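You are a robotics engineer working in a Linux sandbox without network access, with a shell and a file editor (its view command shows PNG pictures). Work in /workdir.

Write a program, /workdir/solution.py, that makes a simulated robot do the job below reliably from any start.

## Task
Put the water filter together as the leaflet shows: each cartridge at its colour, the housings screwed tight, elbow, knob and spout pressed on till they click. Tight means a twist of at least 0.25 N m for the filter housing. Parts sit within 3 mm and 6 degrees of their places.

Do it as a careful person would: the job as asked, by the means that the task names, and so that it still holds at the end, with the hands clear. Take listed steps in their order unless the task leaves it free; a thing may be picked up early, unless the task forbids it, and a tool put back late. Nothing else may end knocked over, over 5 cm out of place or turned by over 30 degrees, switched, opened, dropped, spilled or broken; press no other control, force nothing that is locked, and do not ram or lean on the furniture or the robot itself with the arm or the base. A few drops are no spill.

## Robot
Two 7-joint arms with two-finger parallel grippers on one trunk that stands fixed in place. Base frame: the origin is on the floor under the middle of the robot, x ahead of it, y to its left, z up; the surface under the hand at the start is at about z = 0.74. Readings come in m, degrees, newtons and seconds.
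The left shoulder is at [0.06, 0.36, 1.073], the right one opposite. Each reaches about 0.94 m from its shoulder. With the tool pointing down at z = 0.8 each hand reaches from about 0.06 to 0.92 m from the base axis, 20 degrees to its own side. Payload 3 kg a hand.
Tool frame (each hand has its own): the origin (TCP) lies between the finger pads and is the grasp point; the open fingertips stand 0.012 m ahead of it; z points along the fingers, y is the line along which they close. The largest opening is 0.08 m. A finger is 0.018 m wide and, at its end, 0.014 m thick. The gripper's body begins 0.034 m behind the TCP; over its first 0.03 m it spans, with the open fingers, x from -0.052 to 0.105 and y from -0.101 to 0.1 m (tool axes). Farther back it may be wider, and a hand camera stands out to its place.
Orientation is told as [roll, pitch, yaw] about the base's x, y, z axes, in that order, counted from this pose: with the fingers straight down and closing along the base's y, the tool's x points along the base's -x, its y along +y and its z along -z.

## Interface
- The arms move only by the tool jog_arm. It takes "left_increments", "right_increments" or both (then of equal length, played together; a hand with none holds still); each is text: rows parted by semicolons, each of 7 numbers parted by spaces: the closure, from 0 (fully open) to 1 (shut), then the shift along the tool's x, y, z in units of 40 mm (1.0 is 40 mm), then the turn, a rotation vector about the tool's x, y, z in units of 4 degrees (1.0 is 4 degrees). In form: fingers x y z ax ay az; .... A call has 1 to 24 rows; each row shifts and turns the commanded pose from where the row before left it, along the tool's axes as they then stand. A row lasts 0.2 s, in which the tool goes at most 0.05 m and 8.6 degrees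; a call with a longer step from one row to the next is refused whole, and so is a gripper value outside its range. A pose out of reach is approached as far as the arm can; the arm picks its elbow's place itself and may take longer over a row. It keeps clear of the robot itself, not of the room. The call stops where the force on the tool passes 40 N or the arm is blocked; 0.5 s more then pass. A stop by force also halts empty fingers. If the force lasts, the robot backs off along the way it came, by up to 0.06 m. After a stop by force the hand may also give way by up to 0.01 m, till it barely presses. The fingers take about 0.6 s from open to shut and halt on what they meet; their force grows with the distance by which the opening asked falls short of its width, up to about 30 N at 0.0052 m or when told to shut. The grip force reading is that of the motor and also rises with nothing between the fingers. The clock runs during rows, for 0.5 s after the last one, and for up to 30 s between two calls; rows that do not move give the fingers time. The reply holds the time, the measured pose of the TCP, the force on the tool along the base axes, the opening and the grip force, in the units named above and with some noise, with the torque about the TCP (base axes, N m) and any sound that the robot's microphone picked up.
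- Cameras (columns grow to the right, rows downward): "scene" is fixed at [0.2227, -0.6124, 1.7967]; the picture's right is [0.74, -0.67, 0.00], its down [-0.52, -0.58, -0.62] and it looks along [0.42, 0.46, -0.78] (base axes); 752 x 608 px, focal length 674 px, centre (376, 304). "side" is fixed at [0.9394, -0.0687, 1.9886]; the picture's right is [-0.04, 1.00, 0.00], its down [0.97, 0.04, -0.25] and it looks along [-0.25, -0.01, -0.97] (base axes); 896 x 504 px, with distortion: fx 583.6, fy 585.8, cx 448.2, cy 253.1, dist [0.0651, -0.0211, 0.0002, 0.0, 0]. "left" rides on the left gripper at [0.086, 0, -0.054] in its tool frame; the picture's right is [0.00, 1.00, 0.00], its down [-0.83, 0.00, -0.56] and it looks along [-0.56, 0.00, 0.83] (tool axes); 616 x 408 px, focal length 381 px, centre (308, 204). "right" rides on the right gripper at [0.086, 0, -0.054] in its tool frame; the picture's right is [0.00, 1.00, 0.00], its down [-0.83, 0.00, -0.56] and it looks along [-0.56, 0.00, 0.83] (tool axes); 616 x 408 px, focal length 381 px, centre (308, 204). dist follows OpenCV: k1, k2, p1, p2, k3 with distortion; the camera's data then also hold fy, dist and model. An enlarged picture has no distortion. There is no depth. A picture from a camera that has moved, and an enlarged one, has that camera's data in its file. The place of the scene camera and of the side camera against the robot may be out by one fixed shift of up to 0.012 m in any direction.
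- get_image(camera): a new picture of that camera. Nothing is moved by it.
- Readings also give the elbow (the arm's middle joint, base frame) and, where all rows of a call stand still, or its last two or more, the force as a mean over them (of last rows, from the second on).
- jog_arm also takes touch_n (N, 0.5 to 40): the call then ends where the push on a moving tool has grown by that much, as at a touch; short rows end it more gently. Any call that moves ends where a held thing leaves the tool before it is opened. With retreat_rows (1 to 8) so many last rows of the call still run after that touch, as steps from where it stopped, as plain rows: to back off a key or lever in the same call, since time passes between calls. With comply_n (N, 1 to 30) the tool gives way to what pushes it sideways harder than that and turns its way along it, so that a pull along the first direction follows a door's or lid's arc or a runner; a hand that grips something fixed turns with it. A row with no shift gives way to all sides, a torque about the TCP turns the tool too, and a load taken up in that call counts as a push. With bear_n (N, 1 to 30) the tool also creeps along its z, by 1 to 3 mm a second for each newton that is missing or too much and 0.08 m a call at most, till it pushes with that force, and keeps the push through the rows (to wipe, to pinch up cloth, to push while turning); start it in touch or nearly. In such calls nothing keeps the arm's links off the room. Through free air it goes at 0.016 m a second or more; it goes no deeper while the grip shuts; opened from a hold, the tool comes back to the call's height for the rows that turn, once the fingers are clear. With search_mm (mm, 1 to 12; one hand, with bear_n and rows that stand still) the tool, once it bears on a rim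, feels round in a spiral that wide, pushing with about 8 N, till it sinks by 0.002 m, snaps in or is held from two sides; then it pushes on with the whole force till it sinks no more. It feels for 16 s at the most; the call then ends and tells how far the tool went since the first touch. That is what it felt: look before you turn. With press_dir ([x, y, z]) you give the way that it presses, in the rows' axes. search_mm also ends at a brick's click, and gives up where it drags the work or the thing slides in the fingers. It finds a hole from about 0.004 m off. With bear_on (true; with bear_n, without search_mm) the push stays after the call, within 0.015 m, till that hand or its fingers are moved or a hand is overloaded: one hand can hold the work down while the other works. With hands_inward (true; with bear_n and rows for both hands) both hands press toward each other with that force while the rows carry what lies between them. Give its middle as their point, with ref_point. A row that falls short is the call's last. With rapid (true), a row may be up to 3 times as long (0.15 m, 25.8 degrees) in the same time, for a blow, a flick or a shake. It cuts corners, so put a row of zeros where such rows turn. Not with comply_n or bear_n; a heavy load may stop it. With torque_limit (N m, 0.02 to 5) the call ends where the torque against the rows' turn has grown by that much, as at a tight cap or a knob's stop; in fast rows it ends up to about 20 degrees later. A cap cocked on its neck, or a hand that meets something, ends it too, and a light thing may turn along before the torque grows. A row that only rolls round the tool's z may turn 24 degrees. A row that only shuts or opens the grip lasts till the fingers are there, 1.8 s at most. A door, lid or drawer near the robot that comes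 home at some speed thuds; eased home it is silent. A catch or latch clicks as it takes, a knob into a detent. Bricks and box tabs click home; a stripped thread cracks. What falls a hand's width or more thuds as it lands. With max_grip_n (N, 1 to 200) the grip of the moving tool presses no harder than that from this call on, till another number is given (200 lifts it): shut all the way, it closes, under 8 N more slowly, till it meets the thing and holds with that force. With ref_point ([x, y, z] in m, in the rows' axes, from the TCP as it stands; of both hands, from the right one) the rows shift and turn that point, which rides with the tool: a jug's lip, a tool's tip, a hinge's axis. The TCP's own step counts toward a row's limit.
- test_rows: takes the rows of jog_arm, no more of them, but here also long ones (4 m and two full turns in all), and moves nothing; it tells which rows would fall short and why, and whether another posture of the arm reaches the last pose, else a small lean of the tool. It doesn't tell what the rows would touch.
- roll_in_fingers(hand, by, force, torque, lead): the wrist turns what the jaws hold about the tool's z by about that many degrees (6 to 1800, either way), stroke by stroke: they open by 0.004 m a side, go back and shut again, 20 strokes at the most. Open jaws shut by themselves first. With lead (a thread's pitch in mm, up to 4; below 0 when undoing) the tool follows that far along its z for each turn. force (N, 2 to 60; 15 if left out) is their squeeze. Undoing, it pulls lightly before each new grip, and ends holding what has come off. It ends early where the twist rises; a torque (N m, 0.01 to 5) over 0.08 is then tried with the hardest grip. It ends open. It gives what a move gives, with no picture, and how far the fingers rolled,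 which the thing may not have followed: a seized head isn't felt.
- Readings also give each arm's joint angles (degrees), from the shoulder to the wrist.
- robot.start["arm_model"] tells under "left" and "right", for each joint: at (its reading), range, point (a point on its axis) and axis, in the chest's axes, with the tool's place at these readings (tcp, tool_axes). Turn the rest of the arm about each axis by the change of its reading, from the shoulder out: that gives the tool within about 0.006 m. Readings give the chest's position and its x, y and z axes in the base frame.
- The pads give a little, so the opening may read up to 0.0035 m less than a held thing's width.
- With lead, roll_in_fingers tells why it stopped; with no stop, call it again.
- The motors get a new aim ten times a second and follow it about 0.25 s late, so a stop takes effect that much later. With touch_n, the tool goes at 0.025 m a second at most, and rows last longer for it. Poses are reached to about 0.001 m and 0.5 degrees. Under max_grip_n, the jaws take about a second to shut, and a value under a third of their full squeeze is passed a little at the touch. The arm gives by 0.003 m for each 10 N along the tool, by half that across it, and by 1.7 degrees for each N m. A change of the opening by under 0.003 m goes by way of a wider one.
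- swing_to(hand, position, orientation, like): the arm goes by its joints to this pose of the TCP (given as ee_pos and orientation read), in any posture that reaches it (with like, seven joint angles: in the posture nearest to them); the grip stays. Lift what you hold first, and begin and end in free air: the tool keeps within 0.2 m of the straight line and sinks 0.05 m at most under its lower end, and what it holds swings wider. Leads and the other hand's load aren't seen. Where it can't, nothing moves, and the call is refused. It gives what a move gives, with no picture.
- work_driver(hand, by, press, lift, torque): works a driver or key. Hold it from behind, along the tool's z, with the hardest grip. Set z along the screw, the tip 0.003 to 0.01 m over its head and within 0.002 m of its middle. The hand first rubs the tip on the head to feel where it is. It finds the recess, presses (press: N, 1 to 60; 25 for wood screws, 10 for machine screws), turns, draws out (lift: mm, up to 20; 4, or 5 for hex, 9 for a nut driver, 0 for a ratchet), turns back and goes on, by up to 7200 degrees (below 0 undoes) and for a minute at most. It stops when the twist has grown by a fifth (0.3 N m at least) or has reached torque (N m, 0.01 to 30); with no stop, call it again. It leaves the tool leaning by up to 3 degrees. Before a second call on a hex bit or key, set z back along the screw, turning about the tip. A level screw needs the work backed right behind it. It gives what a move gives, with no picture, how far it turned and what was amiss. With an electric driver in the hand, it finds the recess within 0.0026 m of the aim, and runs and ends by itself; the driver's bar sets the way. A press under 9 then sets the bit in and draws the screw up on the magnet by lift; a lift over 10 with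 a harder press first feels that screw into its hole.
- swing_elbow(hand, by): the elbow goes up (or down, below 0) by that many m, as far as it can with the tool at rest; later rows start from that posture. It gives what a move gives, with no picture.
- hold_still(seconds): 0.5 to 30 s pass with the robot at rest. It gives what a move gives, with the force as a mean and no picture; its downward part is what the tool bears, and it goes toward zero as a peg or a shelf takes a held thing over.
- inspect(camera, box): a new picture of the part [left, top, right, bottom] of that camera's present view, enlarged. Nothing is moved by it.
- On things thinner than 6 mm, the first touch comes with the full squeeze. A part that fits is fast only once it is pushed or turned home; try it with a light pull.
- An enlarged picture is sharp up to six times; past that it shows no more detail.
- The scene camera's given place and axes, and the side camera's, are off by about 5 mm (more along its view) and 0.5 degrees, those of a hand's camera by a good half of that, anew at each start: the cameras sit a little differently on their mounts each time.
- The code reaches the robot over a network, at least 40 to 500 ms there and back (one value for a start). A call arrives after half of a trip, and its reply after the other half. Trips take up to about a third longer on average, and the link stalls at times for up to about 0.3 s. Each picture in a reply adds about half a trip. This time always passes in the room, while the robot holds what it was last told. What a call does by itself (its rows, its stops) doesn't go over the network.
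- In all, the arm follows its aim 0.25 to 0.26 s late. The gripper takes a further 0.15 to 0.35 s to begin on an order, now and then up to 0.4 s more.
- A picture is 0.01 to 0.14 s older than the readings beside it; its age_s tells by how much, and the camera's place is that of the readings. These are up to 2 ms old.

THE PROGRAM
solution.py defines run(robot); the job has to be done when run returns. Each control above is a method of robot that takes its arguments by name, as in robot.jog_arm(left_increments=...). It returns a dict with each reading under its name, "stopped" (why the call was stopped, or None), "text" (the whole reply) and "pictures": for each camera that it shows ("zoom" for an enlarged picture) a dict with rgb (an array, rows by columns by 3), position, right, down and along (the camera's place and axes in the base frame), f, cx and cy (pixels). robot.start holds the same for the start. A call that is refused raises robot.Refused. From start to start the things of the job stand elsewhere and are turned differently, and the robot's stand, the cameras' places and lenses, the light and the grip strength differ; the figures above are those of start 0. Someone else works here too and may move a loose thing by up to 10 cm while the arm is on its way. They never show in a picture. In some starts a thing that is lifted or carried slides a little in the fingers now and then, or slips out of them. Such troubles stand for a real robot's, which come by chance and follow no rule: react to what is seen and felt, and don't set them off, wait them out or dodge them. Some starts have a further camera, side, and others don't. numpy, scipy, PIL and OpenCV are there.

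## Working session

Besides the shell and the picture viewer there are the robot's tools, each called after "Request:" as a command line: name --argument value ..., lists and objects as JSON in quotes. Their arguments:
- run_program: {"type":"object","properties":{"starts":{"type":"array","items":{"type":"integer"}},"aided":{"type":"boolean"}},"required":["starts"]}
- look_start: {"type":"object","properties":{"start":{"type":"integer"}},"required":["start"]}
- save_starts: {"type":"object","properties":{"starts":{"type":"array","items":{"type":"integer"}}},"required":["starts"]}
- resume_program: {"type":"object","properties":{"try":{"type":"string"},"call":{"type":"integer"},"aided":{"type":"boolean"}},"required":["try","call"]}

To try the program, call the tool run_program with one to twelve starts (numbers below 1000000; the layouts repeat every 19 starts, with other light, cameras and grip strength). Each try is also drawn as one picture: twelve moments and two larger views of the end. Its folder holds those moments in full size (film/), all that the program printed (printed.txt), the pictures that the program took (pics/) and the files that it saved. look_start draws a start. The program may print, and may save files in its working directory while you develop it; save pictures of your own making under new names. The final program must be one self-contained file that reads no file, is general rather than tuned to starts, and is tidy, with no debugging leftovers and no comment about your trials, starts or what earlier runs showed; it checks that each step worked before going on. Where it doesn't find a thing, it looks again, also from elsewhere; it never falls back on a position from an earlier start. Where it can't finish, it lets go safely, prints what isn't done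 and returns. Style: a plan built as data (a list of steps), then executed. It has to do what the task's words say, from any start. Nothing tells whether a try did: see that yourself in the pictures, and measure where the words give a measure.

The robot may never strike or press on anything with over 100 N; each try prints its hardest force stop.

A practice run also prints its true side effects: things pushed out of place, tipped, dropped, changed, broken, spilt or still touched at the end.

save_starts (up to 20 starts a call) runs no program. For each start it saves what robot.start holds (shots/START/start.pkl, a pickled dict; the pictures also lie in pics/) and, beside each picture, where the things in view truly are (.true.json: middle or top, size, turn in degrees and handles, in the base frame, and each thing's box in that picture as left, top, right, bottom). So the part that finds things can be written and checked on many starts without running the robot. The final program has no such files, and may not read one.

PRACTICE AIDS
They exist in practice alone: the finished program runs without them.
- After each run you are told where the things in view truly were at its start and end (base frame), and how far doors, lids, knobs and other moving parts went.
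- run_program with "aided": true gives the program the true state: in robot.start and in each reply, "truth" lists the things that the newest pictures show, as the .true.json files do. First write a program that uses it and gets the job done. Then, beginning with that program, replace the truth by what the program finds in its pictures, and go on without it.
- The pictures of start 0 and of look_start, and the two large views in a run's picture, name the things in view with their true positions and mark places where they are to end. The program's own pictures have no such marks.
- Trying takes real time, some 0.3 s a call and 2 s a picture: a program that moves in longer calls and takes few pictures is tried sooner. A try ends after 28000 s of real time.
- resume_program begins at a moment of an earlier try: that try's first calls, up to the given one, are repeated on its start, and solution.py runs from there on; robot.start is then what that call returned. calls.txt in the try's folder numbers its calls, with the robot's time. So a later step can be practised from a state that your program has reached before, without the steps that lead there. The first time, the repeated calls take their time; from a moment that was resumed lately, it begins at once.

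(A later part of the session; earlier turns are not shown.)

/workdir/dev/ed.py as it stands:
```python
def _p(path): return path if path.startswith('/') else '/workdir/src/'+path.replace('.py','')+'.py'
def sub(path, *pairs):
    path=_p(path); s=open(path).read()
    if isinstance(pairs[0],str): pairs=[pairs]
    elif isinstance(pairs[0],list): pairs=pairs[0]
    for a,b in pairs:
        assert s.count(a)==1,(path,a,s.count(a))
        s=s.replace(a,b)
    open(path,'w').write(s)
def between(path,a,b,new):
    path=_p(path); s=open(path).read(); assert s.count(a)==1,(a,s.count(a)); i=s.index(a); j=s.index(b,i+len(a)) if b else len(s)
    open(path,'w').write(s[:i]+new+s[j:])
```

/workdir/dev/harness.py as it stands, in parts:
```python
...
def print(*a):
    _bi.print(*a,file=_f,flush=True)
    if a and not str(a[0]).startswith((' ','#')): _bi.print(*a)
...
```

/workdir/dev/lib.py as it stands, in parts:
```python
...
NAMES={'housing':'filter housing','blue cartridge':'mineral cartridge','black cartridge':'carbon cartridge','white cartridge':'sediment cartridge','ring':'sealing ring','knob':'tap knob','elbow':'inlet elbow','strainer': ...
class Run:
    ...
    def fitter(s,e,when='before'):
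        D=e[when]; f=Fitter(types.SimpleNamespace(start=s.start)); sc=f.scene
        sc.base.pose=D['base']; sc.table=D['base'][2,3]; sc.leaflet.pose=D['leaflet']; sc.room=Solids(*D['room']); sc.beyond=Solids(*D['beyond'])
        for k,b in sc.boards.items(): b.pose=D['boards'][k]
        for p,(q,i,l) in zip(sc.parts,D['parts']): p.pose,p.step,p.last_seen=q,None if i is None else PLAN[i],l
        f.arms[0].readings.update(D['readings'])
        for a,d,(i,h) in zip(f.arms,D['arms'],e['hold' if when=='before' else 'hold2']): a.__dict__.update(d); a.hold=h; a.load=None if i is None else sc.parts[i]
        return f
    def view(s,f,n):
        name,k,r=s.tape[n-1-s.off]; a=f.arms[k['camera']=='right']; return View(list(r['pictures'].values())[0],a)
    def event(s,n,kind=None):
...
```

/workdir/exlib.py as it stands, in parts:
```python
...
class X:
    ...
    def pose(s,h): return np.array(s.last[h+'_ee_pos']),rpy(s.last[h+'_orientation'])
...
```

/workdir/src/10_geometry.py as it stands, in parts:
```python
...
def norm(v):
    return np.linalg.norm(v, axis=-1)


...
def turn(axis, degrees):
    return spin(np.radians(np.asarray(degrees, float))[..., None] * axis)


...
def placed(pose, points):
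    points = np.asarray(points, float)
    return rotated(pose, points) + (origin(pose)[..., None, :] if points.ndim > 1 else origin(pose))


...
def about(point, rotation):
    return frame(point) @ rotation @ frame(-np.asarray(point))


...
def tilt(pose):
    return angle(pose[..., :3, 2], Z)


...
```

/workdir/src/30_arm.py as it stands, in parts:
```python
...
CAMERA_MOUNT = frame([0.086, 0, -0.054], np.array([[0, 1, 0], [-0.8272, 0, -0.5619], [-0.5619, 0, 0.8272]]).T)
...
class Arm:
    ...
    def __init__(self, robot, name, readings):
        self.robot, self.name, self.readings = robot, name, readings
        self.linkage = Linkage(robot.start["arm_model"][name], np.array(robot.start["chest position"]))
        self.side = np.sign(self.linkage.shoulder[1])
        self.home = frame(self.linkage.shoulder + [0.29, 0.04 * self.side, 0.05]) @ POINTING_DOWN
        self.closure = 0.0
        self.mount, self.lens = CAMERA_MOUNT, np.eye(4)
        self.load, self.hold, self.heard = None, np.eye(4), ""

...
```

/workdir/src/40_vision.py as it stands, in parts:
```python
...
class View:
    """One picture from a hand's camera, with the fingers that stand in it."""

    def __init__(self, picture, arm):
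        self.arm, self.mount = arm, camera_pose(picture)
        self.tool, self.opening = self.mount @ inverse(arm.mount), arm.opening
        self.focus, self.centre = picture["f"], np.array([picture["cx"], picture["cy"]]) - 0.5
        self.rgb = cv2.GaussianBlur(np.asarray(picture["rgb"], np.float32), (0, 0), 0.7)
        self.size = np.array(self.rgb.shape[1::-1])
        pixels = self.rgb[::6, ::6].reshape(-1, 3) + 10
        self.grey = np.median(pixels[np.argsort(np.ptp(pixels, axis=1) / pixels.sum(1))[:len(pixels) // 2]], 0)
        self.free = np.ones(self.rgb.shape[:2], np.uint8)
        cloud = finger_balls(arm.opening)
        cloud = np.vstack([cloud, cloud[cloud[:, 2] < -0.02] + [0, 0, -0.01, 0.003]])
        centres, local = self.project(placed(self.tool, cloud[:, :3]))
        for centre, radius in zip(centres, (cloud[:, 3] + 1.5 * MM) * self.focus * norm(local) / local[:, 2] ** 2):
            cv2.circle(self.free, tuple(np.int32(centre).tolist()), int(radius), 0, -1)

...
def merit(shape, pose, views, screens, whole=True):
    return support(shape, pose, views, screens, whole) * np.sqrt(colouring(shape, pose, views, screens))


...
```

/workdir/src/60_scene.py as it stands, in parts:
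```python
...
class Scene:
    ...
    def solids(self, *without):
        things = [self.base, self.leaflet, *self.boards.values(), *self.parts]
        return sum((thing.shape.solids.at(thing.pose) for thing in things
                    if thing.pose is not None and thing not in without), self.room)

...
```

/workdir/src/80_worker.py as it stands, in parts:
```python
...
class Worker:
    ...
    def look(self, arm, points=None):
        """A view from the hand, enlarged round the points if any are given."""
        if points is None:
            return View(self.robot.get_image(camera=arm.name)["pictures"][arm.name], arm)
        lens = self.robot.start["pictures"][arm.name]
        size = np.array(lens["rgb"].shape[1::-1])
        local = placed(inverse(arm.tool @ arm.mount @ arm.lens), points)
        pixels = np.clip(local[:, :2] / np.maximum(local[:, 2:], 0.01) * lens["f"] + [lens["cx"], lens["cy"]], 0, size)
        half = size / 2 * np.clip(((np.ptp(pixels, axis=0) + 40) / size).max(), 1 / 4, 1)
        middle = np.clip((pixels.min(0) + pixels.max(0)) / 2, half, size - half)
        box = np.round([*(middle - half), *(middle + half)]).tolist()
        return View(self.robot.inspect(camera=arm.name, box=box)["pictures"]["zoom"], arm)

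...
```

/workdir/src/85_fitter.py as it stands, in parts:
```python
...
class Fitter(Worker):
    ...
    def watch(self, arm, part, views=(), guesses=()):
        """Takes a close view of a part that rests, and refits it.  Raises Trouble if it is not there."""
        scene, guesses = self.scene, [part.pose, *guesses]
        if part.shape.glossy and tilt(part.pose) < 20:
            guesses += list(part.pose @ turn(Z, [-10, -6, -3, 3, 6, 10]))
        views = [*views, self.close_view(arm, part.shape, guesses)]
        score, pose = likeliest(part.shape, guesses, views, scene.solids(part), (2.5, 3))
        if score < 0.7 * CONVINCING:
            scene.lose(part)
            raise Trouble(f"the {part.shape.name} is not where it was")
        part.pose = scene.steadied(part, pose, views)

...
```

```bash
cd /workdir/dev; python - <<'E'
from ed import *
sub('40_vision',[('''    """One picture from a hand's camera, with the fingers that stand in it."""

    def __init__(self, picture, arm):''','''    """One picture from a hand's camera, with the fingers that stand in it.

    Colours are judged against the table's grey, which an enlarged picture takes from the last whole one.
    """

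    def __init__(self, picture, arm, enlarged=False):'''),
('''        pixels = self.rgb[::6, ::6].reshape(-1, 3) + 10
        self.grey = np.median(pixels[np.argsort(np.ptp(pixels, axis=1) / pixels.sum(1))[:len(pixels) // 2]], 0)
''','''        if not enlarged:
            pixels = self.rgb[::6, ::6].reshape(-1, 3) + 10
            arm.grey = np.median(pixels[np.argsort(np.ptp(pixels, axis=1) / pixels.sum(1))[:len(pixels) // 2]], 0)
        self.grey = arm.grey
''')])
sub('30_arm',"self.mount, self.lens = CAMERA_MOUNT, np.eye(4)","self.mount, self.lens, self.grey = CAMERA_MOUNT, np.eye(4), None")
sub('80_worker','["pictures"]["zoom"], arm)','["pictures"]["zoom"], arm, enlarged=True)')
sub('85_fitter','''        if part.shape.glossy and tilt(part.pose) < 20:
            guesses += list(part.pose @ turn(Z, [-10, -6, -3, 3, 6, 10]))
''','''        if part.shape.glossy:
            for end, degrees in (0, np.array([3, 7, 12])), (2, np.array([5, 10, 15, 20])):
                guesses += list(about(placed(part.pose, end * part.shape.middle * Z), turn(Z, [*degrees, *-degrees])) @ part.pose)
''')
sub('/workdir/dev/lib.py','''return View(list(r['pictures'].values())[0],a)''','''
        if name=='inspect': s.view(f,max(i for i in range(1+s.off,n) if s.tape[i-1-s.off][0]=='get_image' and s.tape[i-1-s.off][1]==dict(camera=a.name)))
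        return View(list(r['pictures'].values())[0],a,name=='inspect')''')
E
cat > t_head.py <<'E'
from lib import *
for r in sys.argv[2:]:
    R=Run(r)
    for e in R.events:
        if e['kind']!='watch': continue
        n=e['after']['n']; e['before']['room']=([],e['before']['room'][1]); f=R.fitter(e); part=f.scene.parts[e['part']]
        if not part.shape.name.startswith(sys.argv[1]): continue
        v=R.view(f,n); m=max(i for i in range(n-8,n) if R.tape[i-1-R.off][0]=='inspect'); v0=R.view(f,m)
        t=min([t for t in e['truth'] if t['name']==NAMES[part.shape.name]],key=lambda t:norm(part.middle-t['centre']))
        f.look=lambda *a:v; e0=(part.middle-t['centre'])*1e3; t0=time.time()
        try: f.watch(v.arm,part,[v0])
        except Trouble as t: print(r,n,e0,t); continue
        print(r[4:],n,e0,'->',(part.middle-t['centre'])*1e3,round(merit(part.shape,part.pose,[v0,v],f.scene.solids(part),False),2),f'{tilt(part.pose):.1f}',t['tilt'],f'z{part.pose[2,3]*1e3:.0f} {time.time()-t0:.1f}s')
E
(OMP_NUM_THREADS=1 python t_head.py spout 021_start1 021_start2 021_start5 > /tmp/a &  OMP_NUM_THREADS=1 python t_head.py spout 021_start10 021_start16 021_start8 >/tmp/b; wait; cat /tmp/a /tmp/b);  OMP_NUM_THREADS=1 python t_head.py black 021_start1
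```

```text
start1 204 [ 1.9 -3.1  1.5] -> [ 2.2 -2.8  0.2] 0.69 92.0 90 z755 1.2s
start1 223 [ -4.2 -14.8  -3.1] -> [ 7.2 -4.  -3.6] 0.52 88.0 94 z745 1.3s
start1 230 [ -3.8 -11.5  -2.1] -> [ 5.2 -4.2 -1. ] 0.55 93.4 94 z755 1.3s
start1 244 [ -1.5 -10.5  -3.2] -> [ 2.9 -4.6 -2. ] 0.66 91.3 94 z751 1.1s
start1 263 [ 0.4 -6.7 -3.9] -> [ 1.3 -5.5 -3. ] 0.59 90.6 94 z748 1.0s
start1 269 [ 1.3 -5.5 -3. ] -> [ 2.  -1.8 -4. ] 0.64 93.5 94 z750 1.3s
start1 286 [ 2.  -1.8 -4. ] -> [ 1.8 -2.9 -0.4] 0.64 94.7 94 z756 1.3s
start1 305 [ 2.5 -3.7  3.4] -> [ 2.3 -2.6  1.9] 0.66 94.5 94 z755 1.3s
start1 311 [ 2.3 -2.6  1.9] -> [ 1.9 -2.2  3.1] 0.65 93.1 94 z755 0.7s
start1 337 [-2.  -0.9  1.7] -> [-0.3 -0.2 -3.9] 0.62 0.1 0 z775 1.3s
start1 343 [-1.1 -0.5 -0.9] -> [ 0.5 -0.5 -3.9] 0.56 0.0 0 z775 1.2s
start1 358 [ 0.1 -0.5 -2.8] -> [-0.4 -0.9 -1.9] 0.56 0.1 0 z775 1.6s
start2 187 [ 2.  -1.8  1.9] -> [ 2.8 -1.9  0.9] 0.53 91.6 90 z754 1.2s
start2 202 [ 2.8 -1.9  0.9] -> [ 2.8 -2.   0.4] 0.65 90.9 90 z754 1.1s
start2 221 [ 6.1 -8.5 -1.8] -> [ 6.9  2.3 -1.8] 0.55 90.5 94 z748 0.9s
start2 227 [ 5.3 -7.2 -1.3] -> [ 4.6  1.1 -0.7] 0.67 94.3 94 z755 0.9s
start2 246 [ 5.1 -5.7  0.9] -> [4.2 0.7 1.3] 0.68 94.8 94 z757 1.1s
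start2 252 [ 6.3 -4.7 -0. ] -> [3.  0.8 0.9] 0.7 93.2 94 z755 0.6s
start2 266 [ 3.2  0.5 -3.2] -> [ 1.9  1.  -3.6] 0.69 93.1 94 z756 0.6s
start2 295 [4.4 0.9 2.7] -> [ 0.1  0.1 -3.8] 0.59 0.0 0 z775 0.9s
start2 301 [-0.6 -0.8 -0.8] -> [ 0.2  1.2 -3.8] 0.51 0.1 0 z775 0.9s
start2 317 [ 0.4  0.2 -3.5] -> [ 1.   0.2 -1.8] 0.53 0.0 0 z775 1.4s
start5 188 [ 4.7  2.4 -3.2] -> [2.5 1.  0.8] 0.77 94.4 95 z758 1.1s
start5 207 [ 3.9 -0.1  0.1] -> [ 3.  -0.9 -0.2] 0.72 93.4 94 z755 1.2s
start5 214 [ 4.1 -0.6 -2.6] -> [ 1.7 -0.6 -1.9] 0.77 93.6 94 z756 0.5s
start5 240 [3.1 1.2 2.2] -> [ 4.6  1.3 -3.7] 0.57 0.0 0 z775 1.1s
start5 246 [ 6.9  1.2 -0.7] -> [ 0.3  0.  -3.7] 0.57 0.0 0 z775 1.3s
start5 262 [0.2 0.4 1.3] -> [-0.1 -0.2 -1.8] 0.58 0.0 0 z775 1.5s
start10 229 [-0.7 -2.5  2.4] -> [-1.3 -3.1  1.7] 0.72 97.2 95 z759 0.9s
start10 249 [  8.1 -13.   -2.9] -> [  7.7 -12.2  -3.2] 0.5 94.7 94 z746 0.9s
start10 255 [  8.1 -10.4  -4. ] -> [ 6.   1.4 -5.6] 0.59 91.7 94 z742 0.9s
start10 275 [ -2.  -11.9  -2.4] -> [ 1.5 -5.7 -4.2] 0.5 91.6 94 z745 0.9s
start10 281 [ -2.  -10.4  -1.8] -> [ 4.9 -2.7  1.5] 0.68 93.6 94 z754 1.0s
start10 306 [ 3.4 -0.4 -3. ] -> [ 2.5 -0.1 -3.5] 0.6 92.6 94 z755 0.7s
start10 332 [5.9 1.3 1.8] -> [-0.4  0.7 -4.2] 0.59 0.1 0 z774 1.2s
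start10 338 [ 5.   0.6 -1.3] -> [ 0.3  0.5 -4.2] 0.57 0.1 0 z774 1.3s
start10 344 [-0.4  0.  -1.3] -> [-0.2 -0.2 -4.3] 0.63 0.0 0 z774 1.3s
start10 359 [ 1.  -1.5 -3.6] -> [ 2.3 -1.  -2.3] 0.47 0.0 0 z774 1.5s
start16 193 [ 0.6 -3.6  2. ] -> [ 0.7 -4.8 -0.4] 0.7 94.0 94 z756 1.3s
start16 212 [ 2.2 -5.2 -6.4] -> [ 3.9 -3.5  0.2] 0.69 93.9 94 z755 1.0s
start16 218 [ 2.8 -5.4 -5.7] -> [ 6.  -3.8 -0.2] 0.65 91.0 94 z750 1.0s
start16 238 [ -3.5 -13.9  -5.2] -> [ 7.6 -2.7 -1.9] 0.59 89.7 94 z747 1.2s
start16 244 [ -1.8 -12.1  -4.3] -> [ 3.3 -6.6 -3. ] 0.49 91.8 94 z749 1.1s
start16 263 [ -5.2 -25.7  -3.9] -> [ 12.5 -10.4  -2.7] 0.31 91.3 94 z750 1.1s
start16 269 [ -5.7 -23.8  -3.2] -> [ -1.9 -17.9  -3.6] 0.31 91.0 94 z748 0.8s
start16 289 [ -4.1 -23.4  -3.3] -> [14.  -6.2 -3.5] 0.33 94.2 94 z751 0.8s
start16 295 [ -4.9 -23.2  -3.6] -> [14.  -5.9 -3.4] 0.35 93.7 94 z751 0.8s
start16 315 [ -4.  -22.8  -3.4] -> [13.9 -5.7 -3.6] 0.33 93.5 94 z750 0.8s
start16 321 [ -5.8 -23.6  -3.1] -> [14.  -6.3 -4.5] 0.31 93.5 94 z750 0.8s
start16 341 [ -3.7 -23.5  -4.1] -> [14.3 -6.7 -4.6] 0.31 93.4 94 z750 0.7s
start16 347 [ -4.5 -22.7  -5. ] -> [  6.5 -15.1  -2.4] 0.34 91.0 94 z749 0.7s
start16 366 [ -3.9 -22.6  -1. ] -> [  0.3 -15.4  -0.8] 0.33 94.1 94 z754 0.8s
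start16 372 [ -3.9 -20.9  -1.8] -> [  6.3 -13.9  -3.1] 0.28 90.7 94 z747 1.0s
start16 386 [ 2.7 -2.3  2.3] -> [ 2.8 -2.1  2.4] 0.64 93.3 94 z756 0.6s
start16 417 [-0.7  0.1  3.3] -> [ 1.3  0.8 -3.9] 0.56 0.1 0 z775 1.3s
start16 423 [-1.7 -0.8 -0.9] -> [-0.2 -0.7 -3.9] 0.56 0.1 0 z775 1.4s
start16 439 [-0.2  0.6 -3.2] -> [ 0.8 -0.8 -1.9] 0.56 0.1 0 z775 1.2s
start8 191 [ 1.4 -0.2 -2.3] -> [ 0.8 -0.2 -2.3] 0.51 0.0 0 z748 1.4s
start8 219 [ 0.3  0.2 -2. ] -> [-0.1 -0.5 -2.3] 0.59 0.1 0 z774 1.6s
start1 85 [-0.   0.5  1.1] -> [0.  0.2 1.1] 0.8 0.1 0 z749 0.1s
start1 98 [-0.2  0.2  1.1] -> [ 0.3 -0.1  1.1] 0.76 0.1 0 z749 0.1s
start1 124 [-0.8  0.1  1.2] -> [-0.4  0.3  1. ] 0.7 0.1 0 z775 0.1s
```

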